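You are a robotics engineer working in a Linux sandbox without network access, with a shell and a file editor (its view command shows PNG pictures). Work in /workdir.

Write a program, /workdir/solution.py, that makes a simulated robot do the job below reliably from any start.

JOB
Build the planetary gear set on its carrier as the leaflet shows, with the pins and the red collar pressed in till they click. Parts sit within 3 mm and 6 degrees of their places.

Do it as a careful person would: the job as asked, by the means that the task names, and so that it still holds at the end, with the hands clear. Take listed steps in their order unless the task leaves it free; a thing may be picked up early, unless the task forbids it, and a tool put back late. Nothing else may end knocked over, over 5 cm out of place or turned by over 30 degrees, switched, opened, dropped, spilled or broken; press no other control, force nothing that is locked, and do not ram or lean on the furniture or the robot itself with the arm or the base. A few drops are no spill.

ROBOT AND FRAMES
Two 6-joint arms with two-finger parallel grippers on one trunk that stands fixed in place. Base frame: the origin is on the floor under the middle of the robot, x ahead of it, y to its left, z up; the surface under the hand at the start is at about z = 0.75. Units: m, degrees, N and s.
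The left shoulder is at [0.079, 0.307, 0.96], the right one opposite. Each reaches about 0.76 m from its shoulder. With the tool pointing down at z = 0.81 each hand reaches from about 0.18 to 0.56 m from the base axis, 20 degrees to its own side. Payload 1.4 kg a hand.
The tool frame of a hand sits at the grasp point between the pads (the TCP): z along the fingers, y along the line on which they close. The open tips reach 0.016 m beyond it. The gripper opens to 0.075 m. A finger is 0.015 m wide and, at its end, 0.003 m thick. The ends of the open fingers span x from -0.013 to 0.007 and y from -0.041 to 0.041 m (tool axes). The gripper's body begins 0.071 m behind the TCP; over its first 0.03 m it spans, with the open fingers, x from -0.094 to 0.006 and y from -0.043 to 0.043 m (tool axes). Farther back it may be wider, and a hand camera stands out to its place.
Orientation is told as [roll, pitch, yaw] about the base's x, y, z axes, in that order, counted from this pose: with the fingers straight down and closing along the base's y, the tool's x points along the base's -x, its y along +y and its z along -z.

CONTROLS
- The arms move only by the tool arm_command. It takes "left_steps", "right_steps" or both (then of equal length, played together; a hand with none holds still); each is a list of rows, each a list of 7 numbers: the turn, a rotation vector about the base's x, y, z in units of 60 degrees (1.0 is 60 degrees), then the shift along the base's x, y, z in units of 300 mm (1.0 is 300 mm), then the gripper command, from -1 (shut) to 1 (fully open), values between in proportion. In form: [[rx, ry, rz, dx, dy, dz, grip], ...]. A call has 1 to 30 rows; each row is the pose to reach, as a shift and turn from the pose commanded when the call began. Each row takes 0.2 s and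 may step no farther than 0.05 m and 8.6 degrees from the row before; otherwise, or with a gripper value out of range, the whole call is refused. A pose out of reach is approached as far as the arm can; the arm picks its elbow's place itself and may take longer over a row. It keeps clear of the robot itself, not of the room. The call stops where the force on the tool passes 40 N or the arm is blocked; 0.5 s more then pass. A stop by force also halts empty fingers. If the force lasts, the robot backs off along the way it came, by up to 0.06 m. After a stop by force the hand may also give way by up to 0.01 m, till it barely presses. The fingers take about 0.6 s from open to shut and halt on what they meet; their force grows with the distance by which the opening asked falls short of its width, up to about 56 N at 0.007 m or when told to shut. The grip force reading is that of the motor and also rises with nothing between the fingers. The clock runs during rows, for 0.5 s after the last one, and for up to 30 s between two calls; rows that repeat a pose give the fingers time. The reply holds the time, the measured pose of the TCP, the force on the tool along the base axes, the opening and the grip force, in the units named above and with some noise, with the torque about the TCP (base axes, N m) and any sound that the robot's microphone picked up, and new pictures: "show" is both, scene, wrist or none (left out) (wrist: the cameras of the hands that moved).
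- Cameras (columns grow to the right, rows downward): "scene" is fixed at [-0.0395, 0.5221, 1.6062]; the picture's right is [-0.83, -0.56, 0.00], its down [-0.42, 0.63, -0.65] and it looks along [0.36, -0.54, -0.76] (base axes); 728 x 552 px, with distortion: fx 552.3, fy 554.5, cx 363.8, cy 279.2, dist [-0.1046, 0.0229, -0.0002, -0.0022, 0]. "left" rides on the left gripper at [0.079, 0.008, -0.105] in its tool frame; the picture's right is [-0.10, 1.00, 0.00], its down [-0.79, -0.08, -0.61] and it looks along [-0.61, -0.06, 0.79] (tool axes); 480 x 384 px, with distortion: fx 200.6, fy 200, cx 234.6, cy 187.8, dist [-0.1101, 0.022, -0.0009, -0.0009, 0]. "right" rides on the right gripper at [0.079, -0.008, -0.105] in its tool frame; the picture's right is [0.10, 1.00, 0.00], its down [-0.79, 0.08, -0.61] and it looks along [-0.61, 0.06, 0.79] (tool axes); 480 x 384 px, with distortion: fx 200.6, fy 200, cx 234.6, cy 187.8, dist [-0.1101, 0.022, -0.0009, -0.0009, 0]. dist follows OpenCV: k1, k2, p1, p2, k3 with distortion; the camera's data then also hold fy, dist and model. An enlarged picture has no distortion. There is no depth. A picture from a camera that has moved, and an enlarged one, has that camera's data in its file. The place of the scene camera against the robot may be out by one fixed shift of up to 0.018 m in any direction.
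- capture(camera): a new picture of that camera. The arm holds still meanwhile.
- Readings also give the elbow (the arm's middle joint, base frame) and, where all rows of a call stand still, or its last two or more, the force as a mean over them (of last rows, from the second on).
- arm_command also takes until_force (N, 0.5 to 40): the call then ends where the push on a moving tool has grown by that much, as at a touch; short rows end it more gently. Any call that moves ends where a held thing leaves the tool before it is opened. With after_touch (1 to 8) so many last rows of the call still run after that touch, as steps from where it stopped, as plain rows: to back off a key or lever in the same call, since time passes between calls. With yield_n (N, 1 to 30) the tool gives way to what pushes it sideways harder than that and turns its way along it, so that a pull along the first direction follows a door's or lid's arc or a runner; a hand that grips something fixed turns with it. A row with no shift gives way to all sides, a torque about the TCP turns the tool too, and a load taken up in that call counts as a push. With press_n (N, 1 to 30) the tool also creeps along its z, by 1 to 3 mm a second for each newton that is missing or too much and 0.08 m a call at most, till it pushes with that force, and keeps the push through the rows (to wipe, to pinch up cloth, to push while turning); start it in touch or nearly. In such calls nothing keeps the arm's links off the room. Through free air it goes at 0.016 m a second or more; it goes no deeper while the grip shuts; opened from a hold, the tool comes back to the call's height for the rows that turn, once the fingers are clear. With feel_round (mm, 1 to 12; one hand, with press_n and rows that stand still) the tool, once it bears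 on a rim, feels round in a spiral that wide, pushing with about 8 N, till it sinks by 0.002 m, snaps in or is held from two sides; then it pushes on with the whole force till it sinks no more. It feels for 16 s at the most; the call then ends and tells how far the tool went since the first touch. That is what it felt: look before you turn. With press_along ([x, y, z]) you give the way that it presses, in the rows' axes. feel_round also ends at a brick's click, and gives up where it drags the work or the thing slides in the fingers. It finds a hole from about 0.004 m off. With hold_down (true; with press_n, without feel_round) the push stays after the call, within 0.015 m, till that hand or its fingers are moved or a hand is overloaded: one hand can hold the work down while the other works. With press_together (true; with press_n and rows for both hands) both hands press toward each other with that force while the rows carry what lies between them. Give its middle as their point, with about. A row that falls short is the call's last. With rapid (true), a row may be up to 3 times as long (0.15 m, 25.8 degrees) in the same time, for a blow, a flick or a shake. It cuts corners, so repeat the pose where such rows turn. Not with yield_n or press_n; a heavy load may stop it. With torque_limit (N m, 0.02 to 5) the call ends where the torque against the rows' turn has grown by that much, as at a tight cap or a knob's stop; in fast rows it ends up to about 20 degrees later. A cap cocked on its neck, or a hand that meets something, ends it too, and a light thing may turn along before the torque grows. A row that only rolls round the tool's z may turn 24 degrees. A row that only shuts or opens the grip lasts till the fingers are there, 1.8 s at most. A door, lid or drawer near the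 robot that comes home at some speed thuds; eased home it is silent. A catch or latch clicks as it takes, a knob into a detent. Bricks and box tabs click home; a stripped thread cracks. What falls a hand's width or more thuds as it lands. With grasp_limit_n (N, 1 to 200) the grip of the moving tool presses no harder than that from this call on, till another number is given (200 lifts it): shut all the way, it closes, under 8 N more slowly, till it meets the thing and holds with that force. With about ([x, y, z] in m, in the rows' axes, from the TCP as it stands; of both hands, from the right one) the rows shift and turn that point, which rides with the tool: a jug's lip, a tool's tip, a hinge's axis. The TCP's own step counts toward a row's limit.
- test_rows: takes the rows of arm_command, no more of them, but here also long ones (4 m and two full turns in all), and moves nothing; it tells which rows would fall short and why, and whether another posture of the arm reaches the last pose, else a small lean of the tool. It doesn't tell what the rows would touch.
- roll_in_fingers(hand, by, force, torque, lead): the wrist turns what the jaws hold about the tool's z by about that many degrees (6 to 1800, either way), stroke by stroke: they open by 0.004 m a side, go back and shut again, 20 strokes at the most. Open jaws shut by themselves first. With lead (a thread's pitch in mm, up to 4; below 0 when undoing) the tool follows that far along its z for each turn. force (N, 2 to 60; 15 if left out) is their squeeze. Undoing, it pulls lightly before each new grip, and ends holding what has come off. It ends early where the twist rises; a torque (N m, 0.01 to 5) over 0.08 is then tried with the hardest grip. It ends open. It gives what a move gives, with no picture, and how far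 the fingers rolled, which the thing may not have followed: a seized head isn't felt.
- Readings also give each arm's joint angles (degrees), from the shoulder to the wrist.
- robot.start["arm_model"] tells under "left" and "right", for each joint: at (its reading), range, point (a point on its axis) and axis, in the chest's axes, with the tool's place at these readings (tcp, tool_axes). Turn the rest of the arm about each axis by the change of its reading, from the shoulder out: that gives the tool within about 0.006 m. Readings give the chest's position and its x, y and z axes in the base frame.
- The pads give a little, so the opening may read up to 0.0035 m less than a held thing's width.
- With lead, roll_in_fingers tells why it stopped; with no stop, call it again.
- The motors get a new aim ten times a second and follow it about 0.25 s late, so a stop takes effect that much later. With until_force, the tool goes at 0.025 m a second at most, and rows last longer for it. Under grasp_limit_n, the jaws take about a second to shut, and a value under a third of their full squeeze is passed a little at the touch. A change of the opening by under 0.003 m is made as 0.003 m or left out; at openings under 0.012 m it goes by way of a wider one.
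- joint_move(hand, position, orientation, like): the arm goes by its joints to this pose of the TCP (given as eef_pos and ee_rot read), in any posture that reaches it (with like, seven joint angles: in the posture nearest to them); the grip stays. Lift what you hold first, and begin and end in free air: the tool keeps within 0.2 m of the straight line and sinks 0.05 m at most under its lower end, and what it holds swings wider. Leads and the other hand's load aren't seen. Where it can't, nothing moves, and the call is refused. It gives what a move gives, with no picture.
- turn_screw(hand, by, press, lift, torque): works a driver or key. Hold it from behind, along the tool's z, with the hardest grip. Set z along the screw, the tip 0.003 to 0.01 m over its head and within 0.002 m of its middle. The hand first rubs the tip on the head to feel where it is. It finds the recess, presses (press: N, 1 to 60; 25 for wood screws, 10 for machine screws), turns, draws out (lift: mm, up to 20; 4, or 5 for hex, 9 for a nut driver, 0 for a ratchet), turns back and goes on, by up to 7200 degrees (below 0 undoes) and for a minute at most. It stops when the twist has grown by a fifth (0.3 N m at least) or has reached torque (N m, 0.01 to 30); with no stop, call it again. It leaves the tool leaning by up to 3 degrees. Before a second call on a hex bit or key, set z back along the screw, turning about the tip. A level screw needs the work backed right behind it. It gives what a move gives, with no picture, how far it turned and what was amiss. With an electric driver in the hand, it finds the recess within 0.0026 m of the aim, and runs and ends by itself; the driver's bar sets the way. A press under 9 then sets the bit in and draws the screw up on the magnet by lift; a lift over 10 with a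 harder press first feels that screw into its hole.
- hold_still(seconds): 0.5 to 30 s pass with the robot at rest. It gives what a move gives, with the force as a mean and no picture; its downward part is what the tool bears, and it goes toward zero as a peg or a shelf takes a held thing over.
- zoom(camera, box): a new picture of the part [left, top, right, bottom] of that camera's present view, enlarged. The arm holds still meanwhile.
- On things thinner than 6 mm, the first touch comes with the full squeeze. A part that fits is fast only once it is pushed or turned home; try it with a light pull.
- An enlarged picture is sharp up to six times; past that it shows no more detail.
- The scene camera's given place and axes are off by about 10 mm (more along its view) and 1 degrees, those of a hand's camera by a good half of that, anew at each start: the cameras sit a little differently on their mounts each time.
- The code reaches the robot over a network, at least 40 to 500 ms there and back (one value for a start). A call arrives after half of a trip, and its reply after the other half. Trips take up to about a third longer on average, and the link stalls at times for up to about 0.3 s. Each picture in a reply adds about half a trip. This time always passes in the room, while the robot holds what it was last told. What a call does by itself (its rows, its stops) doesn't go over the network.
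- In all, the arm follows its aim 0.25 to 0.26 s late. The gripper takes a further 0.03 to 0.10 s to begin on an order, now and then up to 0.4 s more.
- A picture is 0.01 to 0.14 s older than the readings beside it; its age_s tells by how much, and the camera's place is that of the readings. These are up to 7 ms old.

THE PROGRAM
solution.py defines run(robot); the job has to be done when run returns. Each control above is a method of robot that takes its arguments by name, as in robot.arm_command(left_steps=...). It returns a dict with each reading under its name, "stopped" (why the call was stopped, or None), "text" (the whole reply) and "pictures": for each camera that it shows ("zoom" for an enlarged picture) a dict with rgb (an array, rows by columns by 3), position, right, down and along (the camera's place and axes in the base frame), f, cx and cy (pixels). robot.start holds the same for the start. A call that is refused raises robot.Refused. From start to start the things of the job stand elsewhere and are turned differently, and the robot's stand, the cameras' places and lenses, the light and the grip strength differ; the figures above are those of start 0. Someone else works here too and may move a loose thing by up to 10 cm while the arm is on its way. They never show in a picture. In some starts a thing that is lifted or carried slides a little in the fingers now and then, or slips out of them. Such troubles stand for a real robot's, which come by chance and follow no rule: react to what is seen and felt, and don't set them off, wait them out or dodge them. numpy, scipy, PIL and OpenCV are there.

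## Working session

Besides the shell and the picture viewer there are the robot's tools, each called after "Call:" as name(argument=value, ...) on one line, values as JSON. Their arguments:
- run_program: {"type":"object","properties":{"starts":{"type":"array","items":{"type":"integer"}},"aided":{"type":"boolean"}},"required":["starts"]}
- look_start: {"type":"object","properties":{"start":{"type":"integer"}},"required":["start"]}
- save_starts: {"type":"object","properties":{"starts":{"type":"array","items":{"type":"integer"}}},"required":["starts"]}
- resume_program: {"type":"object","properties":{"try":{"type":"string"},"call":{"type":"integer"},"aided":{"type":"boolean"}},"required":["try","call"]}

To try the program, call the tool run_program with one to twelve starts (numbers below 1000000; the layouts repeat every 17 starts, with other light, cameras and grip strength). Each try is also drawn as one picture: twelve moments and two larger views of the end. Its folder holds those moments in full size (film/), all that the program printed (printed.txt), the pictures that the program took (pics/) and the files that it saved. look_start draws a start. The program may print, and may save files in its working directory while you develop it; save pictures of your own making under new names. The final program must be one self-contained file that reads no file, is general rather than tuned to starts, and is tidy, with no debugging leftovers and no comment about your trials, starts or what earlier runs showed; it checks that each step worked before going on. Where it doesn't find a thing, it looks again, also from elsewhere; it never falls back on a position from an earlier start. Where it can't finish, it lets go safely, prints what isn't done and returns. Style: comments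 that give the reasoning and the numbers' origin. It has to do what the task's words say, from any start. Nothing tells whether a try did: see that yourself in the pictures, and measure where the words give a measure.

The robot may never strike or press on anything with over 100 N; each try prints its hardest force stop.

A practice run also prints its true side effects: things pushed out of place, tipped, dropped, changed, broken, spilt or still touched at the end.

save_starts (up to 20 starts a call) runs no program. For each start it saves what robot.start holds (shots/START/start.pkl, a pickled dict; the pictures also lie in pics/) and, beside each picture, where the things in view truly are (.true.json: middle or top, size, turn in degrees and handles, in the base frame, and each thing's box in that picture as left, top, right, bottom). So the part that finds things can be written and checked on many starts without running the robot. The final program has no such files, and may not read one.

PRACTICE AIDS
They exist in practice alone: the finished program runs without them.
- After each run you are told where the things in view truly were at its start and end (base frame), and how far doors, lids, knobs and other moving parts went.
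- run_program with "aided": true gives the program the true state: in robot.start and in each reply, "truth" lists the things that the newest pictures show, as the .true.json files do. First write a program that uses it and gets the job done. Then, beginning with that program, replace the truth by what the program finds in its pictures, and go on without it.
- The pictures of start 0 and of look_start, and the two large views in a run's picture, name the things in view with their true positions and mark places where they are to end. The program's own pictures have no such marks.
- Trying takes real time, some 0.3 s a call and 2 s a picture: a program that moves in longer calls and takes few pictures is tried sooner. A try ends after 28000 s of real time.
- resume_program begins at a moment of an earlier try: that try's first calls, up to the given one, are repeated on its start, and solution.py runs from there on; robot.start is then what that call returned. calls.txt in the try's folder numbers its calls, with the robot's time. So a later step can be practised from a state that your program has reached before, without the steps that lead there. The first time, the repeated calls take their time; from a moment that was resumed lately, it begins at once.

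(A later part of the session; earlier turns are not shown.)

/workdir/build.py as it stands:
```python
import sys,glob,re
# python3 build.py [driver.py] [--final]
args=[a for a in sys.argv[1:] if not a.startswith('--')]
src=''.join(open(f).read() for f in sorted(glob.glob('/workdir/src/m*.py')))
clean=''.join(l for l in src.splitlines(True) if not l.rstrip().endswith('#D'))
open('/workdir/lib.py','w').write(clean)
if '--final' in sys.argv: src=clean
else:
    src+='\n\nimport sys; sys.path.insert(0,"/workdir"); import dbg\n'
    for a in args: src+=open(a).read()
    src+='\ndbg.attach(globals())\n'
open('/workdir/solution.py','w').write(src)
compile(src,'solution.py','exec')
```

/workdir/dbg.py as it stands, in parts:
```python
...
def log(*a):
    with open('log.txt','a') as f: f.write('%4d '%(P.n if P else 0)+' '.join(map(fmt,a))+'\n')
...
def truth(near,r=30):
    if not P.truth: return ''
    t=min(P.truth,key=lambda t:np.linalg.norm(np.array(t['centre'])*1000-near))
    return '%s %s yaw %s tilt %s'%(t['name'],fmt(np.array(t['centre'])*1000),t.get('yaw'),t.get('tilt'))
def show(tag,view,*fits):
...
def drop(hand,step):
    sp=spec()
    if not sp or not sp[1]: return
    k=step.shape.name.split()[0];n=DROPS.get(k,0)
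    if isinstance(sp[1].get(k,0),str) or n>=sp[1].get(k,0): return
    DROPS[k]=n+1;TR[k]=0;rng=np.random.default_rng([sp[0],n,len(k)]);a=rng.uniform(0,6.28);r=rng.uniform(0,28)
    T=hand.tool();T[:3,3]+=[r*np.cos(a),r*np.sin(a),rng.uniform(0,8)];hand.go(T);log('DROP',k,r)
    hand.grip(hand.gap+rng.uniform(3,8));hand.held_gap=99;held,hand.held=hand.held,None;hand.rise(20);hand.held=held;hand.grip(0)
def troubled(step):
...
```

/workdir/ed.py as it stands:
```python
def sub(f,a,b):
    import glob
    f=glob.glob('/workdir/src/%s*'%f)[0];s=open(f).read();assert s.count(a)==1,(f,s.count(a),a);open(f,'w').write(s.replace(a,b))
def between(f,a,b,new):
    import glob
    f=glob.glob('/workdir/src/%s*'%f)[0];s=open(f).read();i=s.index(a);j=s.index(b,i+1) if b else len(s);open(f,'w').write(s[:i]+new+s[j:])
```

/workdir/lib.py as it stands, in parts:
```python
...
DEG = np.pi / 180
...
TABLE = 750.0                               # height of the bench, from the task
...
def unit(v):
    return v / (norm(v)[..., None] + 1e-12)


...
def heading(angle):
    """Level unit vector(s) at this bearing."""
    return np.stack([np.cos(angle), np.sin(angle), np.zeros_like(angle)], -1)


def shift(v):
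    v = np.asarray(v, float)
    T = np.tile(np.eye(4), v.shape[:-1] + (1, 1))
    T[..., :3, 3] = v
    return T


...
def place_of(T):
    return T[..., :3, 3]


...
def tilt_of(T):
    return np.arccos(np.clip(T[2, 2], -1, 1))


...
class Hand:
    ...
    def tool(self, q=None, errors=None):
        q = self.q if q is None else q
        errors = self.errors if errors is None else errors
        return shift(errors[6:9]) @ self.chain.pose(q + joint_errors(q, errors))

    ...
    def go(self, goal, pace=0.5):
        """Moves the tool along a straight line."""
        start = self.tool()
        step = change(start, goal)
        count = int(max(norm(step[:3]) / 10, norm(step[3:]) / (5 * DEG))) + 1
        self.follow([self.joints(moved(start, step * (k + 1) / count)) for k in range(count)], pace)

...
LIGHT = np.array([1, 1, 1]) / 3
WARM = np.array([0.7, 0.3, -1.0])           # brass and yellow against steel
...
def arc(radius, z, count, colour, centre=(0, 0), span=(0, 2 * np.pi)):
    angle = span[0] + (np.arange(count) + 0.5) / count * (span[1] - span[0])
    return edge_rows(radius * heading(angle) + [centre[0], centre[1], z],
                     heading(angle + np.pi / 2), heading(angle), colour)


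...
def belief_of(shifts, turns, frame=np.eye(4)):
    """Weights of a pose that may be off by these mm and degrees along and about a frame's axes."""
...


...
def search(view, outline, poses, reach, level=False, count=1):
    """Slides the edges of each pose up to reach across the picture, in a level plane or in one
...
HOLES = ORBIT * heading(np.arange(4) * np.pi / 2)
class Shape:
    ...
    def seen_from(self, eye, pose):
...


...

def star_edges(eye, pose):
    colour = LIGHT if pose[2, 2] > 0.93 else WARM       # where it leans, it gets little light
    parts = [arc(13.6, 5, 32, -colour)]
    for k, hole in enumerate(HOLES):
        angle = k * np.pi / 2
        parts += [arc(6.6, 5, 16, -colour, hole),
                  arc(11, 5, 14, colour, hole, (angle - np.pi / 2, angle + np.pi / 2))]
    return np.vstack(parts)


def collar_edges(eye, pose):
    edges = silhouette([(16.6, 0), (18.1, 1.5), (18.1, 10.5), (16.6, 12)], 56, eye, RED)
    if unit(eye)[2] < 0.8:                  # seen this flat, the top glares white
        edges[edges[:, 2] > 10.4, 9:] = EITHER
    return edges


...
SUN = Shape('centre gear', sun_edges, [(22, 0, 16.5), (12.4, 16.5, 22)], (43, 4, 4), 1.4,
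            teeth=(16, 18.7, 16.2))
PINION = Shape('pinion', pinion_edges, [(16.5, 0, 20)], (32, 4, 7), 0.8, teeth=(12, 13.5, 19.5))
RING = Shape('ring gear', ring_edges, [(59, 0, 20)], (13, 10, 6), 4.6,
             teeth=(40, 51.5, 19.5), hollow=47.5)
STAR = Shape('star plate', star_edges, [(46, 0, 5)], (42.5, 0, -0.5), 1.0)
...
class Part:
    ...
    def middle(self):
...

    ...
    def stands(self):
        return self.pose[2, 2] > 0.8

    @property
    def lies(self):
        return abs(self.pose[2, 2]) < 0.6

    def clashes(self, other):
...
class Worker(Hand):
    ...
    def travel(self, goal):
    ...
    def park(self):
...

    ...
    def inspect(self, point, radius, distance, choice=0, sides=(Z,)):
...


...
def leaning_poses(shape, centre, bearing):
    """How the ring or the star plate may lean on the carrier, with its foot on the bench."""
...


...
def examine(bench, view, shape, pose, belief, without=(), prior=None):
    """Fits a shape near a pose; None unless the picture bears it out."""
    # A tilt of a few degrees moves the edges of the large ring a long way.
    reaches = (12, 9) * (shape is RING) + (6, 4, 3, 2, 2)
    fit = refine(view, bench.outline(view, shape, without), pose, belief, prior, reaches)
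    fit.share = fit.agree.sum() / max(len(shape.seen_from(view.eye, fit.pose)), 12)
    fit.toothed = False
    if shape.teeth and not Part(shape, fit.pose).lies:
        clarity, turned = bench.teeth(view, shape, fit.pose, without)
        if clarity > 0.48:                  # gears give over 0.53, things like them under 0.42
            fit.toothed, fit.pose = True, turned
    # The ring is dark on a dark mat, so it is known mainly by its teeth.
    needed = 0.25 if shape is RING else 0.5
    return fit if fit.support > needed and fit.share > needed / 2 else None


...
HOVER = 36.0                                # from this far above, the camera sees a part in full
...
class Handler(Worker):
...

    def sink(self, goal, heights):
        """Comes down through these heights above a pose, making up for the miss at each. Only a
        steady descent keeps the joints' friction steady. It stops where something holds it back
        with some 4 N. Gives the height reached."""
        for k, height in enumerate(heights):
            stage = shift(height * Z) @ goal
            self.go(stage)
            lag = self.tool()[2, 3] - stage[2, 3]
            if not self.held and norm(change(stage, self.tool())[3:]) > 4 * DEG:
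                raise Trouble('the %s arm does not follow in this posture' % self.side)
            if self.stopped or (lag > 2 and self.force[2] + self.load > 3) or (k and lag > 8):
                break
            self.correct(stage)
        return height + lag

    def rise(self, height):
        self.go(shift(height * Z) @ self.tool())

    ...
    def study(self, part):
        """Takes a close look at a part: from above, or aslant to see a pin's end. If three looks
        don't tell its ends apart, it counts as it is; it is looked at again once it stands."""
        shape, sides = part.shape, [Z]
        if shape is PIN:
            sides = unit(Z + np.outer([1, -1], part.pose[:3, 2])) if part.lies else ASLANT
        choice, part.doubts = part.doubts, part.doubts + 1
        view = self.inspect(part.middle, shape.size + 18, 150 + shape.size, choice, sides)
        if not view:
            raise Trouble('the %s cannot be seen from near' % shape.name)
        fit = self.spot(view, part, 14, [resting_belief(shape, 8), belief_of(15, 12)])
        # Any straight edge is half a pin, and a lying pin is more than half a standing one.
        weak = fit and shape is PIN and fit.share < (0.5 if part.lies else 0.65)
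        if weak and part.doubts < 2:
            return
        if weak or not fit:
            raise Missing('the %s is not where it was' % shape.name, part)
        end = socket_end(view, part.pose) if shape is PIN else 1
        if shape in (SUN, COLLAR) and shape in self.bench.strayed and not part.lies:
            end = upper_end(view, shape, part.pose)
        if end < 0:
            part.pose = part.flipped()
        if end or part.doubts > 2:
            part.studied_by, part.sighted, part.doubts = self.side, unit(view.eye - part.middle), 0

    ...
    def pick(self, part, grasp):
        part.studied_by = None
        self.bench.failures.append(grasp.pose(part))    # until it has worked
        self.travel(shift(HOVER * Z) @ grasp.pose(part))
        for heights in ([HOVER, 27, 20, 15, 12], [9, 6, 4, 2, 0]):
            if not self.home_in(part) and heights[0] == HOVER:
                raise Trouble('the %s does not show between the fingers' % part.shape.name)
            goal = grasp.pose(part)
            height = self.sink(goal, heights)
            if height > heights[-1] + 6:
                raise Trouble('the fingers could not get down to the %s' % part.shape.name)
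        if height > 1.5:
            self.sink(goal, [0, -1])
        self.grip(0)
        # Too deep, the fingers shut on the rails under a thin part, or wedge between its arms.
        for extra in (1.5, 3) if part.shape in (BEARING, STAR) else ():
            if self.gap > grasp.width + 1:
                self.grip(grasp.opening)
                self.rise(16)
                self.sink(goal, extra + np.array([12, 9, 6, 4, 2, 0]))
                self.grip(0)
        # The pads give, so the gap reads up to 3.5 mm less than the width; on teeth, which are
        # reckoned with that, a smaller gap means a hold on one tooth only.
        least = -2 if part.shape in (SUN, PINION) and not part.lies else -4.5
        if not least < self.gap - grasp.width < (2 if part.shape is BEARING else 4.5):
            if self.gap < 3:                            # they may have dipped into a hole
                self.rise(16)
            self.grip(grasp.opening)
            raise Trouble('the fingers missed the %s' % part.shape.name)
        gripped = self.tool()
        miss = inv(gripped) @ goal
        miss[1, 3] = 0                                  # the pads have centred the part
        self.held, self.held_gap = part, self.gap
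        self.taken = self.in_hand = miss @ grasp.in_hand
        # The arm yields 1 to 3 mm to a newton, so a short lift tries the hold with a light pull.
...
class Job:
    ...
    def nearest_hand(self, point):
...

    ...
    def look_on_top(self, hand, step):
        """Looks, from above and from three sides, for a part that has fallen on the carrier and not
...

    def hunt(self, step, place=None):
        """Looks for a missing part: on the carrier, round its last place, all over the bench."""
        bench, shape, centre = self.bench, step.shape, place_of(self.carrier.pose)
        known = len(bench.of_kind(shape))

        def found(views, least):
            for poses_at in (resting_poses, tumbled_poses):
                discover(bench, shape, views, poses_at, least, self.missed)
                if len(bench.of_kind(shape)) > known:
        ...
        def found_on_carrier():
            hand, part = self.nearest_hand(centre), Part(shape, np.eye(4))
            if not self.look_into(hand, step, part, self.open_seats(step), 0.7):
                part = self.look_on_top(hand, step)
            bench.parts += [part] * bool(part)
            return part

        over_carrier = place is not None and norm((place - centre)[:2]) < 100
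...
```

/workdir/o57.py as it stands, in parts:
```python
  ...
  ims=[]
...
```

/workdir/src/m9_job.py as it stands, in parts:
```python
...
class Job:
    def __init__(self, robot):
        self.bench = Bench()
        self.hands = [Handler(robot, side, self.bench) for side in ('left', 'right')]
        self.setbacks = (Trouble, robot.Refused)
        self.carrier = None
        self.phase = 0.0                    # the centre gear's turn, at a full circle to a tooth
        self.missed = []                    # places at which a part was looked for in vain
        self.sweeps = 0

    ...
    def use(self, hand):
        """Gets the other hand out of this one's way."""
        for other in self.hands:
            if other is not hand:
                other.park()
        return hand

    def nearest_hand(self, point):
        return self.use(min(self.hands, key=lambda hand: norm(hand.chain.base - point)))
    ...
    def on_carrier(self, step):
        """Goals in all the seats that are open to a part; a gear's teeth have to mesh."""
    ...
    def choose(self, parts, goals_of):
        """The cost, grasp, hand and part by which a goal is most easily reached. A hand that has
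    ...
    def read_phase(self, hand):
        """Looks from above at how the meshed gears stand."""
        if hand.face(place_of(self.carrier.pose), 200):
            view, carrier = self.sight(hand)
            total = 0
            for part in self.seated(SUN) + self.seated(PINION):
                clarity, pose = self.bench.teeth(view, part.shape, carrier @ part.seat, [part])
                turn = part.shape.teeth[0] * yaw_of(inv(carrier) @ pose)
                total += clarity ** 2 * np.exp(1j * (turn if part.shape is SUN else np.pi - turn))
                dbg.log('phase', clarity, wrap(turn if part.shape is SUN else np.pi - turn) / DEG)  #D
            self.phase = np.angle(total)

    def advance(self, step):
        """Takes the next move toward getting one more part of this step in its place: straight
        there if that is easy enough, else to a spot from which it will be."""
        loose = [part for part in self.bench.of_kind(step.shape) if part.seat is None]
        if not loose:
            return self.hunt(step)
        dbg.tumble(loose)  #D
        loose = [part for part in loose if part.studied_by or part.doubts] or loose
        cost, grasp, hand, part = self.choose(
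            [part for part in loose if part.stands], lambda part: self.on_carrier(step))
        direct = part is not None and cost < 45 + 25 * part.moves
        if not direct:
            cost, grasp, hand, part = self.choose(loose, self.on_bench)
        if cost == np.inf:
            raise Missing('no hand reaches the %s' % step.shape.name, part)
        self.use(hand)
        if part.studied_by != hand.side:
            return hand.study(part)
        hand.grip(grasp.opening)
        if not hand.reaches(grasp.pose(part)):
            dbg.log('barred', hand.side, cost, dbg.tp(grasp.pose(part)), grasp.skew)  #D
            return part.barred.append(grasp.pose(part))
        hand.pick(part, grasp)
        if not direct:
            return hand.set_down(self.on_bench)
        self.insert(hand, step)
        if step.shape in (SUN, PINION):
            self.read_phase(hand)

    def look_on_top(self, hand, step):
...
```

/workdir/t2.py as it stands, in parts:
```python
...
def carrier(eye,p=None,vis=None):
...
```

View /workdir/v/a.png

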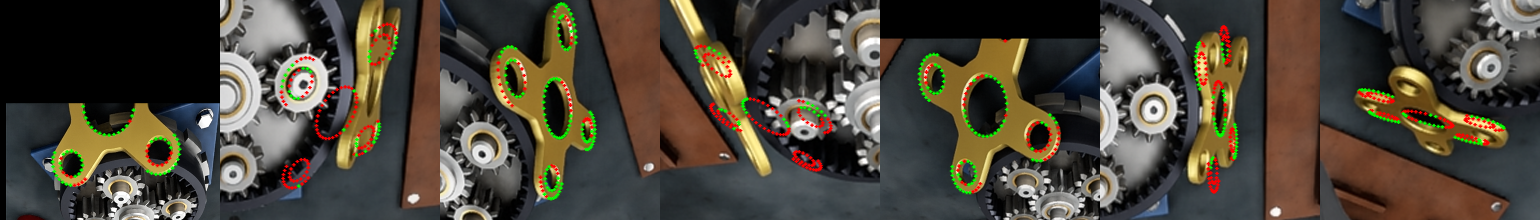

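```bash
cd /workdir; cat > e48.py <<'EOF'
from ed import *
between('m4','def star_edges(eye, pose):','def collar_edges','''def star_edges(eye, pose):
    parts = [arc(13.6, 5, 32, -LIGHT)]
    for k, hole in enumerate(HOLES):
        angle = k * np.pi / 2
        parts += [arc(6.6, 5, 16, -LIGHT, hole),
                  arc(11, 5, 14, LIGHT, hole, (angle - np.pi / 2, angle + np.pi / 2))]
    edges = np.vstack(parts)
    if pose[2, 2] < 0.93:                   # leaning, it is dim, but yellow down to its lower face
        side = edges[:, 9:].sum(1)
        edges[side * (edges[:, 6:9] * (eye - edges[:, :3])).sum(1) > 0, 2] = 0.5
        edges[:, 9:] = np.outer(side.round(), WARM)
    return edges


''')
sub('m4','''        return self.pose[2, 2] > 0.8

    @property
    def lies(self):
        return abs(self.pose[2, 2]) < 0.6
''','''        return self.pose[2, 2] > (0.2 if self.shape in (RING, STAR) else 0.8)

    @property
    def lies(self):
        return abs(self.pose[2, 2]) < 0.6 and not self.stands

    @property
    def up(self):
        """The side from which to come to it: from above, unless it leans on something."""
        return self.pose[:3, 2] if self.stands and self.pose[2, 2] < 0.9 else Z
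''')
sub('m8',"def sink(self, goal, heights):","def sink(self, goal, heights, up=Z):")
sub('m8',"            stage = shift(height * Z) @ goal\n","            stage = shift(height * up) @ goal\n")
sub('m8',"            lag = self.tool()[2, 3] - stage[2, 3]\n","            lag = (place_of(self.tool()) - place_of(stage)) @ up\n")
sub('m8',"(lag > 2 and self.force[2] + self.load > 3)","(lag > 2 and self.force @ up + self.load > 3)")
sub('m8','''    def rise(self, height):
        self.go(shift(height * Z) @ self.tool())''','''    def rise(self, height, up=Z):
        self.go(shift(height * up) @ self.tool())''')
sub('m8',"shape, sides = part.shape, [Z]","shape, sides = part.shape, [part.up]")
sub('m8',"        part.studied_by = None\n        self.bench.failures","        part.studied_by, up = None, part.up\n        self.bench.failures")
sub('m8',"self.travel(shift(HOVER * Z) @ grasp.pose(part))","self.travel(shift(HOVER * up) @ grasp.pose(part))")
sub('m8',"            height = self.sink(goal, heights)\n            if height > heights","            height = self.sink(goal, heights, up)\n            if height > heights")
sub('m8',"self.sink(goal, [0, -1])","self.sink(goal, [0, -1], up)")
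sub('m8',"""                self.rise(16)
                self.sink(goal, extra + np.array([12, 9, 6, 4, 2, 0]))""","""                self.rise(16, up)
                self.sink(goal, extra + np.array([12, 9, 6, 4, 2, 0]), up)""")
sub('m8',"""dipped into a hole
                self.rise(16)""","""dipped into a hole
                self.rise(16, up)""")
sub('m9','''    def hunt(self, step, place=None):''','''    def look_beside(self, shape):
        """Looks all round the carrier for the ring or the star plate leaning on it."""
        centre = place_of(self.carrier.pose)
        for bearing in np.array([180, 240, 120, 300, 60, 0]) * DEG:
            spot = centre + 75 * heading(bearing)
            view = self.nearest_hand(spot).inspect(spot, 55 + shape.size, 230, 0,
                                                   [unit(Z + 0.6 * heading(bearing))])
            fits = []
            for turn in np.arange(-30, 31, 15) * DEG if view else ():
                found = search(view, lambda pose: shape.seen_from(view.eye, pose),
                               leaning_poses(shape, centre, bearing + turn), shape.size * 0.7, True)
                fits += [examine(self.bench, view, shape, pose, belief_of(8, 15))
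                         for _, pose in found]
            fit = max(filter(None, fits), key=lambda fit: fit.share, default=None)
            dbg.log('   beside', bearing / DEG, fit and (fit.share, fit.support, fit.toothed), fit and np.r_[place_of(fit.pose), tilt_of(fit.pose) / DEG], dbg.truth(spot))  #D
            if view: dbg.show('beside', view, fit or dbg.LAST)  #D
            if fit and fit.share > 0.55:
                return Part(shape, fit.pose)

    def hunt(self, step, place=None):''')
sub('m9','''                part = self.look_on_top(hand, step)
''','''                part = self.look_on_top(hand, step)
            if not part and shape in (RING, STAR):
                part = self.look_beside(shape)
''')
sub('m7','''    # A tilt of a few degrees moves the edges of the large ring a long way.
    reaches = (12, 9) * (shape is RING) + (6, 4, 3, 2, 2)''','''    # A tilt of a few degrees moves the edges of a large part a long way.
    reaches = (12, 9) * bool(shape is RING or shape is STAR and pose[2, 2] < 0.93) + (6, 4, 3, 2, 2)''')
s=open('dbg.py').read()
s=s.replace("r=rng.uniform(0,28)\n","r=rng.uniform(0,28)\n    if sp[1].get('far'): r=rng.uniform(62,80) if k=='star' else rng.uniform(45,95);a=(np.pi if k=='star' else -np.pi/2)+rng.uniform(-.7,.7)\n")
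open('dbg.py','w').write(s)
EOF
python3 e48.py; python3 build.py; sed -i 's/\[2:\]:/[2:7:2]:/' o61.py; python3 o61.py 2>&1 | sed 's/np.float64//g'; echo "{s: {'far':1,'ring':1,'star':2} for s in range(190,210)}" > drop
```

```text
1020 [0.37 0.36 0.19] [((0.42), (0.83), [441.0, 32.0, 778.0], 61), ((0.41), (0.82), [441.0, 32.0, 778.0], 61)] 8.5 s
1026 [0.4  0.4  0.29] [((0.87), (0.87), [435.0, 30.0, 781.0], 59), ((0.87), (0.87), [435.0, 30.0, 781.0], 59)] 5.2 s
1031 [0.4  0.38 0.28] [((0.7), (0.87), [441.0, 30.0, 779.0], 59), ((0.7), (0.87), [441.0, 30.0, 779.0], 59)] 10.2 s
```

Call:
run_program(starts=[199,191,197,194], aided=true)

```text
start 199: the program ran to its end; ended at 2626 s after 1175 calls; force stops 0; side effects: none; picture: runs/047_start199/film.png
truly, at the start (base frame, m): needle thrust bearing middle [0.355, -0.038, 0.764], turned -90.0 degrees; centre gear middle [0.322, -0.188, 0.761], turned 62.0 degrees; planet pinion middle [0.296, 0.208, 0.76], turned 137.0 degrees; planet pinion middle [0.506, 0.221, 0.76], turned 164.0 degrees; planet pinion middle [0.733, 0.185, 0.76], turned -52.0 degrees; planet pinion middle [0.304, 0.386, 0.76], turned 177.0 degrees; ring gear middle [0.441, -0.217, 0.76], turned -93.0 degrees; star plate middle [0.355, 0.056, 0.764], turned -45.0 degrees; pinion pin middle [0.441, 0.32, 0.756], turned -48.0 degrees; pinion pin middle [0.4, 0.39, 0.756], turned 57.0 degrees; pinion pin middle [0.314, 0.15, 0.756], turned 111.0 degrees; pinion pin middle [0.319, 0.339, 0.756], turned -155.0 degrees; lock collar middle [0.554, -0.122, 0.756], turned -135.0 degrees; planet carrier middle [0.51, 0.02, 0.786], turned -90.0 degrees; bore plug middle [0.36, 0.454, 0.76], turned -90.0 degrees; bore plug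 middle [0.36, 0.506, 0.76], turned -90.0 degrees
truly, at the end (base frame, m): needle thrust bearing middle [0.51, 0.02, 0.784], turned -59.0 degrees; centre gear middle [0.51, 0.02, 0.797], turned 72.0 degrees; planet pinion middle [0.51, -0.015, 0.792], turned 178.0 degrees; planet pinion middle [0.475, 0.019, 0.792], turned 178.0 degrees; planet pinion middle [0.545, 0.02, 0.792], turned -36.0 degrees; planet pinion middle [0.509, 0.055, 0.792], turned 56.0 degrees; ring gear middle [0.51, 0.019, 0.792], turned 63.0 degrees; star plate middle [0.51, 0.02, 0.804], turned 90.0 degrees; pinion pin middle [0.475, 0.02, 0.792], turned 114.0 degrees; pinion pin middle [0.545, 0.02, 0.792], turned 82.0 degrees; pinion pin middle [0.51, 0.055, 0.792], turned 48.0 degrees; pinion pin middle [0.51, -0.015, 0.792], turned 51.0 degrees; lock collar middle [0.51, 0.02, 0.814], turned -126.0 degrees; bore plug middle [0.36, 0.454, 0.76], turned -90.0 degrees; bore plug middle [0.36, 0.506, 0.76], turned -90.0 degrees; bore plug middle [0.36, 0.558, 0.76], turned -90.0 degrees
The gear set is built.

start 191: the program ran to its end; ended at 2870 s after 1252 calls; force stops 0; side effects: none; picture: runs/047_start191/film.png
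truly, at the start (base frame, m): needle thrust bearing middle [0.345, 0.012, 0.764], turned -89.0 degrees; centre gear middle [0.348, -0.1, 0.761], turned 60.0 degrees; planet pinion middle [0.667, 0.331, 0.76], turned 4.0 degrees; planet pinion middle [0.497, 0.392, 0.76], turned -19.0 degrees; planet pinion middle [0.515, 0.179, 0.76], turned -156.0 degrees; planet pinion middle [0.506, 0.242, 0.76], turned 31.0 degrees; ring gear middle [0.482, -0.155, 0.76], turned 2.0 degrees; star plate middle [0.355, 0.106, 0.764], turned -45.0 degrees; pinion pin middle [0.546, 0.327, 0.756], turned -6.0 degrees; pinion pin middle [0.441, 0.196, 0.756], turned 169.0 degrees; pinion pin middle [0.315, 0.24, 0.756], turned 144.0 degrees; pinion pin middle [0.503, 0.45, 0.756], turned 104.0 degrees; lock collar middle [0.37, -0.207, 0.756], turned -96.0 degrees; planet carrier middle [0.51, 0.07, 0.786], turned -90.0 degrees; bore plug middle [0.36, 0.504, 0.76], turned -90.0 degrees; bore plug middle [0.36, 0.556, 0.76], turned -90.0 degrees
truly, at the end (base frame, m): needle thrust bearing middle [0.51, 0.07, 0.784], turned -42.0 degrees; centre gear middle [0.51, 0.07, 0.797], turned 90.0 degrees; planet pinion middle [0.51, 0.035, 0.792], turned -91.0 degrees; planet pinion middle [0.475, 0.07, 0.792], turned -31.0 degrees; planet pinion middle [0.545, 0.07, 0.792], turned -153.0 degrees; planet pinion middle [0.51, 0.105, 0.792], turned -60.0 degrees; ring gear middle [0.499, 0.004, 0.788], turned -3.0 degrees; star plate middle [0.355, 0.106, 0.764], turned -45.0 degrees; pinion pin middle [0.545, 0.07, 0.792], turned 76.0 degrees; pinion pin middle [0.475, 0.07, 0.792], turned 76.0 degrees; pinion pin middle [0.51, 0.035, 0.792], turned -11.0 degrees; pinion pin middle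 [0.51, 0.105, 0.792], turned 75.0 degrees; lock collar middle [0.37, -0.207, 0.756], turned -96.0 degrees; bore plug middle [0.36, 0.504, 0.76], turned -90.0 degrees; bore plug middle [0.36, 0.556, 0.76], turned -90.0 degrees; bore plug middle [0.36, 0.608, 0.76], turned -90.0 degrees
CRASH
Not in place: ring gear (1), star plate (1), collar (1)

start 197: the program ran to its end; ended at 3476 s after 1760 calls; force stops 0; side effects: none; picture: runs/047_start197/film.png
truly, at the start (base frame, m): needle thrust bearing middle [0.305, -0.088, 0.764], turned -90.0 degrees; centre gear middle [0.262, -0.231, 0.761], turned 138.0 degrees; planet pinion middle [0.526, 0.227, 0.76], turned 90.0 degrees; planet pinion middle [0.432, 0.198, 0.76], turned -92.0 degrees; planet pinion middle [0.451, -0.172, 0.76], turned -66.0 degrees; planet pinion middle [0.492, 0.308, 0.76], turned -169.0 degrees; ring gear middle [0.371, -0.284, 0.76], turned -93.0 degrees; star plate middle [0.305, 0.006, 0.764], turned -45.0 degrees; pinion pin middle [0.436, 0.333, 0.756], turned -138.0 degrees; pinion pin middle [0.25, 0.117, 0.756], turned 10.0 degrees; pinion pin middle [0.369, 0.188, 0.756], turned 77.0 degrees; pinion pin middle [0.271, 0.201, 0.756], turned -172.0 degrees; lock collar middle [0.278, -0.151, 0.756], turned 125.0 degrees; planet carrier middle [0.46, -0.03, 0.786], turned -90.0 degrees; bore plug middle [0.31, 0.404, 0.76], turned -90.0 degrees; bore plug middle [0.31, 0.456, 0.76], turned -90.0 degrees
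truly, at the end (base frame, m): needle thrust bearing middle [0.46, -0.029, 0.784], turned 26.0 degrees; centre gear middle [0.46, -0.029, 0.797], turned 120.0 degrees; planet pinion middle [0.495, -0.03, 0.792], turned 106.0 degrees; planet pinion middle [0.459, -0.064, 0.794], turned -167.0 degrees; planet pinion middle [0.425, -0.031, 0.793], turned -61.0 degrees; planet pinion middle [0.461, 0.005, 0.792], turned 107.0 degrees; ring gear middle [0.46, -0.029, 0.792], turned 66.0 degrees; star plate middle [0.477, -0.199, 0.752], turned -121.0 degrees; pinion pin middle [0.426, -0.031, 0.792], turned 42.0 degrees; pinion pin middle [0.495, -0.03, 0.792], turned -70.0 degrees; pinion pin middle [0.459, -0.064, 0.792], turned 6.0 degrees; pinion pin middle [0.461, 0.005, 0.792], turned 51.0 degrees; lock collar middle [0.278, -0.151, 0.756], turned 125.0 degrees; bore plug middle [0.31, 0.404, 0.76], turned -90.0 degrees; bore plug middle [0.31, 0.456, 0.76], turned -90.0 degrees; bore plug middle [0.31, 0.508, 0.76], turned -90.0 degrees
CRASH
Not in place: star plate (1), collar (1)

start 194: the program ran to its end; ended at 3016 s after 1325 calls; force stops 0; side effects: none; picture: runs/047_start194/film.png
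truly, at the start (base frame, m): needle thrust bearing middle [0.405, -0.138, 0.764], turned -90.0 degrees; centre gear middle [0.376, -0.296, 0.761], turned -125.0 degrees; planet pinion middle [0.515, 0.2, 0.76], turned 66.0 degrees; planet pinion middle [0.524, 0.303, 0.76], turned 59.0 degrees; planet pinion middle [0.629, 0.149, 0.76], turned -63.0 degrees; planet pinion middle [0.369, 0.25, 0.76], turned -108.0 degrees; ring gear middle [0.619, -0.387, 0.76], turned -176.0 degrees; star plate middle [0.405, -0.044, 0.764], turned -45.0 degrees; pinion pin middle [0.386, 0.152, 0.756], turned -123.0 degrees; pinion pin middle [0.64, -0.178, 0.756], turned 0.0 degrees; pinion pin middle [0.364, 0.084, 0.756], turned -171.0 degrees; pinion pin middle [0.44, -0.267, 0.756], turned 66.0 degrees; lock collar middle [0.565, -0.225, 0.756], turned 35.0 degrees; bore plug middle [0.41, 0.406, 0.76], turned -90.0 degrees; bore plug middle [0.41, 0.458, 0.76], turned -90.0 degrees; bore plug middle [0.41, 0.354, 0.76], turned -90.0 degrees
truly, at the end (base frame, m): needle thrust bearing middle [0.56, -0.08, 0.784], turned -129.0 degrees; centre gear middle [0.56, -0.08, 0.797], turned -101.0 degrees; planet pinion middle [0.525, -0.08, 0.792], turned 74.0 degrees; planet pinion middle [0.595, -0.079, 0.792], turned -15.0 degrees; planet pinion middle [0.56, -0.045, 0.792], turned -134.0 degrees; planet pinion middle [0.56, -0.114, 0.792], turned -106.0 degrees; ring gear middle [0.56, -0.079, 0.792], turned -59.0 degrees; star plate middle [0.56, -0.08, 0.804], turned -90.0 degrees; pinion pin middle [0.56, -0.045, 0.792], turned 39.0 degrees; pinion pin middle [0.56, -0.114, 0.792], turned -99.0 degrees; pinion pin middle [0.595, -0.079, 0.792], turned -77.0 degrees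; pinion pin middle [0.525, -0.08, 0.792], turned -140.0 degrees; lock collar middle [0.56, -0.08, 0.814], turned 34.0 degrees; bore plug middle [0.41, 0.406, 0.76], turned -90.0 degrees; bore plug middle [0.41, 0.458, 0.76], turned -90.0 degrees; bore plug middle [0.41, 0.354, 0.76], turned -90.0 degrees
The gear set is built.
```

```bash
cd /workdir; for s in 199 194 191 197; do echo == $s; awk '/DROP/{p=1} p' runs/047_start$s/log.txt | grep -E "DROP|TROUBLE|beside|FOUND|PICK|  top" | grep -v "None None" | sed -E 's/np.float(64|32)//g; s/(\.[0-9]{2})[0-9]+/\1/g; s/ +/ /g' | cut -c1-150 | head -$([ $s = 197 ] && echo 26 || echo 15); done
```

```text
== 199
 919 DROP ring 88.55
 922 TROUBLE the ring gear slipped out of the fingers
 932 top 0.30 0.30 False [518.5 19.6 794.4] 11.48
 932 top 0.27 0.28 False [518.2 20.1 793.4] 9.59
 937 top 0.23 0.27 False [545.8 40.4 814.0] 10.64
 944 beside 240.00 ((0.60), (0.60), True) [545.7 -61.0 783.5 24.4] planet pinion [510.0 -15.0 792.0] yaw 178.0 tilt 0
 944 FOUND on carrier ring gear [547.6 -64.7 792.6] 24.41 False ring gear [538.0 -69.0 795.0] yaw -67.0 tilt 24
 948 PICK right ring gear [496.9 -88.9 810.4 -53.9 17.0 3.0] 0.00
 994 PICK left star plate [358.0 57.6 777.8 0.2 25.0 0.1] 0.00
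1013 DROP star 77.68
1016 TROUBLE the star plate slipped out of the fingers
1025 top 0.48 0.53 False [517.7 21.4 803.4] 8.71
1032 top 0.46 0.71 False [516.5 23.3 800.4] 0.34
1034 beside 180.00 ((0.91), (0.92), False) [447.8 -11.9 775.2 48.7] pinion pin [475.0 20.0 792.0] yaw 114.0 tilt 0
1034 FOUND on carrier star plate [446.0 -12.7 776.9] 48.73 False star plate [437.0 -14.0 778.0] yaw -99.0 tilt 49
== 194
1018 DROP ring 78.56
1021 TROUBLE the ring gear slipped out of the fingers
1032 top 0.36 0.36 False [561.2 -76.1 790.3] 1.00
1032 top 0.20 0.33 False [599.6 -124.4 793.4] 16.82
1034 top 0.26 0.30 False [568.9 -103.4 804.6] 11.41
1034 top 0.19 0.44 True [590.3 -122.3 791.0] 25.65
1034 FOUND on carrier ring gear [590.3 -122.3 791.0] 25.70 False ring gear [600.0 -135.0 792.0] yaw -161.0 tilt 35
1038 PICK right ring gear [562.1 -169.3 793.7 -12.4 54.4 1.2] 0.00
1048 TROUBLE the fingers could not get down to the ring gear
1051 TROUBLE the ring gear is not where it was
1062 top 0.26 0.26 False [560.3 -73.3 792.2] 8.53
1062 top 0.25 0.28 False [593.7 -111.5 793.3] 16.04
1064 top 0.22 0.26 False [578.5 -110.0 815.2] 19.04
1067 top 0.25 0.30 False [568.3 -104.5 806.1] 11.76
1067 top 0.24 0.28 False [563.2 -97.8 792.1] 13.23
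== 191
 890 DROP ring 84.53
 893 TROUBLE the ring gear slipped out of the fingers
 902 top 0.36 0.37 False [509.8 69.4 790.9] 0.66
 902 top 0.26 0.28 False [510.3 33.6 813.4] 15.18
 902 top 0.24 0.26 False [511.8 28.6 814.1] 19.36
 904 top 0.26 0.27 False [506.6 49.1 796.1] 2.40
 907 top 0.31 0.31 False [503.5 14.0 791.8] 14.58
 907 top 0.27 0.34 False [564.6 88.9 817.7] 17.96
 907 top 0.24 0.30 False [475.1 17.1 810.3] 9.39
 909 top 0.29 0.30 False [489.0 39.2 798.6] 14.18
 909 top 0.28 0.28 False [491.3 54.5 801.6] 2.84
 909 top 0.25 0.25 False [500.5 45.5 793.2] 12.20
 911 beside 180.00 ((0.25), (0.27), False) [482.9 24.1 785.2 20.4] planet pinion [475.0 70.0 792.0] yaw -31.0 tilt 0
 913 beside 240.00 ((0.45), (0.45), False) [495.0 10.3 786.3 35.2] ring gear [499.0 4.0 788.0] yaw -3.0 tilt 30
 918 beside 300.00 ((0.30), (0.30), False) [501.3 8.3 771.6 27.1] ring gear [499.0 4.0 788.0] yaw -3.0 tilt 30
== 197
 877 DROP ring 83.18
 880 TROUBLE the ring gear slipped out of the fingers
 888 top 0.38 0.40 False [466.4 -28.8 791.0] 2.94
 893 top 0.31 0.33 False [471.0 -39.2 790.4] 2.13
 893 top 0.25 0.27 False [470.9 -40.0 791.3] 2.23
 899 beside 240.00 ((0.34), (0.34), False) [498.5 -109.2 780.8 21.9] planet pinion [459.0 -65.0 792.0] yaw 177.0 tilt 0
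 906 beside 300.00 ((0.55), (0.55), False) [490.6 -99.3 781.8 34.8] ring gear [484.0 -105.0 791.0] yaw -53.0 tilt 34
 906 FOUND on carrier ring gear [493.3 -104.3 790.0] 34.82 False ring gear [484.0 -105.0 791.0] yaw -53.0 tilt 34
 910 PICK right ring gear [442.6 -123.9 807.4 -60.8 5.9 1.4] 0.00
 983 TROUBLE the ring gear is stuck above its seat
 988 PICK right ring gear [431.0 9.1 813.1 30.1 26.9 -0.1] 0.00
1040 TROUBLE the ring gear is stuck above its seat
1045 PICK left ring gear [426.6 -63.2 820.1 -29.4 33.4 -6.1] 0.00
1122 PICK right star plate [311.6 2.9 779.1 90.3 25.7 0.1] 0.00
1142 DROP star 75.74
1145 TROUBLE the star plate slipped out of the fingers
1153 top 0.39 0.70 False [466.8 -30.5 797.6] 14.84
1155 top 0.46 0.62 False [464.3 -29.3 805.3] 6.36
1158 top 0.32 0.55 False [468.1 -32.5 803.4] 2.26
1162 beside 180.00 ((0.53), (0.53), False) [368.2 -80.0 754.6 27.6] pinion pin [425.0 -31.0 792.0] yaw 45.0 tilt 7
1164 beside 240.00 ((0.97), (0.97), False) [366.6 -78.9 751.7 5.3] pinion pin [459.0 -64.0 792.0] yaw 8.0 tilt 5
1164 FOUND on carrier star plate [366.8 -79.0 754.2] 5.32 False star plate [360.0 -79.0 756.0] yaw -26.0 tilt 175
1168 PICK right star plate [365.2 -78.7 769.6 19.9 10.3 2.3] 0.00
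1187 DROP star 76.06
1190 TROUBLE the star plate slipped out of the fingers
1200 top 0.33 0.50 False [467.7 -32.8 804.3] 6.02
```

```bash
cd /workdir; f() { sed -E 's/np.float(64|32)//g; s/(\.[0-9]{2})[0-9]+/\1/g; s/ +/ /g' | cut -c1-150; }; awk '$1>1034' runs/047_start199/log.txt | grep -E "DROP|TROUBLE|FOUND|PICK" | f; echo == 194;  awk '$1>1067' runs/047_start194/log.txt | grep -E "DROP|TROUBLE|FOUND|PICK" | f; echo == 197; awk '$1>1190' runs/047_start197/log.txt | grep -E "DROP|TROUBLE|FOUND|PICK|gripped" | f | head -24; echo == 191; grep -E "beside" runs/047_start191/log.txt | f | awk '{print $1,$3,$4,$5,$6,$7,$8,$9,$10}' | grep -v None | head -9; grep -E "beside" runs/047_start191/log.txt | head -4 | awk '{print $1}' | tr '\n' ','
```

```text
1038 PICK left star plate [439.3 -15.7 791.6 -155.6 -13.9 -0.1] 0.00
1059 DROP star 75.13
1062 TROUBLE the star plate slipped out of the fingers
1080 FOUND on carrier star plate [449.4 -21.7 775.1] 44.17 False star plate [441.0 -24.0 777.0] yaw -23.0 tilt 44
1084 PICK left star plate [444.7 -24.0 790.0 -148.3 -4.1 0.1] 0.00
1130 PICK right collar [556.8 -126.2 768.4 28.9 30.7 0.0] 0.00
== 194
1080 FOUND on carrier ring gear [600.6 -130.1 791.2] 35.60 False ring gear [600.0 -135.0 792.0] yaw -161.0 tilt 35
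1084 PICK right ring gear [562.6 -170.4 800.4 -36.9 6.0 10.4] 0.00
1131 PICK right star plate [400.4 -40.5 779.3 0.5 24.4 0.8] 0.00
1151 DROP star 74.08
1154 TROUBLE the star plate slipped out of the fingers
1182 FOUND on carrier star plate [526.2 -166.0 754.6] 5.39 False star plate [526.0 -170.0 756.0] yaw -66.0 tilt 5
1186 PICK right star plate [525.0 -171.5 768.2 69.2 29.2 2.1] 0.00
1205 DROP star 74.39
1208 TROUBLE the star plate slipped out of the fingers
1229 FOUND on carrier star plate [468.0 -109.8 753.9] 4.02 False star plate [468.0 -114.0 755.0] yaw -116.0 tilt 4
1233 PICK right star plate [463.8 -112.3 769.0 19.4 26.4 1.9] 0.00
1281 PICK right collar [560.4 -223.8 768.5 26.1 25.1 -0.6] 0.00
== 197
1209 FOUND on carrier star plate [450.7 -97.5 782.8] 65.39 False star plate [443.0 -98.0 783.0] yaw -36.0 tilt 115
1213 PICK right star plate [447.5 -109.0 788.1 76.7 65.4 0.1] 0.00
1227 gripped 43.60 [2.0 -0.5 2.9 0.0 -0.2 -0.4]
1236 regripped 43.40 [1.6 -3.0 1.7 -0.3 0.0 -0.7]
1333 TROUBLE the star plate does not go in
1354 PICK right star plate [436.2 -201.9 764.3 14.9 24.6 0.6] 0.00
1368 gripped 41.80 [1.7 0.4 1.2 0.2 -0.6 0.0]
1471 TROUBLE the star plate does not go in
1490 PICK right star plate [479.0 -200.2 764.0 15.3 24.4 0.7] 0.00
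1504 gripped 41.60 [1.7 -0.1 1.6 -0.0 -0.2 0.2]
1608 TROUBLE the star plate does not go in
1629 PICK right star plate [481.7 -200.0 763.7 15.2 24.5 0.7] 0.00
1643 gripped 41.80 [2.5 -0.3 1.2 0.1 -1.0 -0.4]
1743 TROUBLE the star plate does not go in
== 191
911 180.00 ((0.25), (0.27), False) [482.9 24.1 785.2 20.4]
913 240.00 ((0.45), (0.45), False) [495.0 10.3 786.3 35.2]
918 300.00 ((0.30), (0.30), False) [501.3 8.3 771.6 27.1]
1076 240.00 ((0.47), (0.48), False) [495.4 10.0 785.9 35.2]
1078 120.00 ((0.23), (0.25), False) [508.1 124.3 787.8 20.7]
1081 300.00 ((0.30), (0.31), False) [499.6 12.8 771.6 15.4]
1161 240.00 ((0.48), (0.49), False) [495.4 10.1 785.8 35.5]
1166 300.00 ((0.32), (0.34), False) [499.0 12.5 771.7 15.3]
1242 240.00 ((0.44), (0.45), False) [495.5 10.4 785.6 35.3]
911,913,915,918,
```

```bash
cd /workdir; cat > e49.py <<'EOF'
from ed import *
sub('m9',"            if fit and fit.share > 0.55:\n","            # The ring is dark, and shows little more of its edges than things like it, 0.38 at most.\n            if fit and fit.share > (0.42 if shape is RING else 0.6):\n")
sub('m9',"""        self.missed = [] ""","""        self.phase_read = False             # whether nothing can have turned it since
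        self.active = self.hands[0]         # the hand that has moved last
        self.missed = [] """)
sub('m9',"""                other.park()
        return hand
""","""                other.park()
        self.active = hand
        return hand
""")
sub('m9',"""            self.phase = np.angle(total)
""","""            self.phase = np.angle(total)
        self.phase_read = True
""")
sub('m9',"""        loose = [part for part in loose if part.studied_by or part.doubts] or loose
""","""        meshes = step.shape in (PINION, RING)
        if meshes and not self.phase_read:
            return self.read_phase(self.active)
        loose = [part for part in loose if part.studied_by or part.doubts] or loose
        # A gear that lies on the others is first put aside, so that their teeth can be seen.
        ready = [part for part in loose
                 if part.stands and not (meshes and part.middle[2] > TABLE + 20)]
""")
sub('m9',"""self.choose(
            [part for part in loose if part.stands], lambda part: self.on_carrier(step))""","self.choose(ready, lambda part: self.on_carrier(step))")
sub('m9',"        hand.pick(part, grasp)\n","        self.phase_read = False\n        hand.pick(part, grasp)\n")
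sub('m9',"""        if step.shape in (SUN, PINION):
            self.read_phase(hand)
""","")
sub('m7',"""    # A tilt of a few degrees moves the edges of a large part a long way.
    reaches = (12, 9) * bool(shape is RING or shape is STAR and pose[2, 2] < 0.93) + (6, 4, 3, 2, 2)""",
"""    # A tilt of a few degrees moves the edges of the ring, or of a leaning star plate, a long way.
    rough = shape is RING or (shape is STAR and pose[2, 2] < 0.93)
    reaches = (12, 9, 6, 4, 3, 2, 2) if rough else (6, 4, 3, 2, 2)""")
EOF
python3 e49.py; python3 build.py; sed -n '/def advance/,/def look_on_top/p' src/m9_job.py | grep -v '#D'
```

```text
    def advance(self, step):
        """Takes the next move toward getting one more part of this step in its place: straight
        there if that is easy enough, else to a spot from which it will be."""
        loose = [part for part in self.bench.of_kind(step.shape) if part.seat is None]
        if not loose:
            return self.hunt(step)
        meshes = step.shape in (PINION, RING)
        if meshes and not self.phase_read:
            return self.read_phase(self.active)
        loose = [part for part in loose if part.studied_by or part.doubts] or loose
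        # A gear that lies on the others is first put aside, so that their teeth can be seen.
        ready = [part for part in loose
                 if part.stands and not (meshes and part.middle[2] > TABLE + 20)]
        cost, grasp, hand, part = self.choose(ready, lambda part: self.on_carrier(step))
        direct = part is not None and cost < 45 + 25 * part.moves
        if not direct:
            cost, grasp, hand, part = self.choose(loose, self.on_bench)
        if cost == np.inf:
            raise Missing('no hand reaches the %s' % step.shape.name, part)
        self.use(hand)
        if part.studied_by != hand.side:
            return hand.study(part)
        hand.grip(grasp.opening)
        if not hand.reaches(grasp.pose(part)):
            return part.barred.append(grasp.pose(part))
        self.phase_read = False
        hand.pick(part, grasp)
        if not direct:
            return hand.set_down(self.on_bench)
        self.insert(hand, step)

    def look_on_top(self, hand, step):
```

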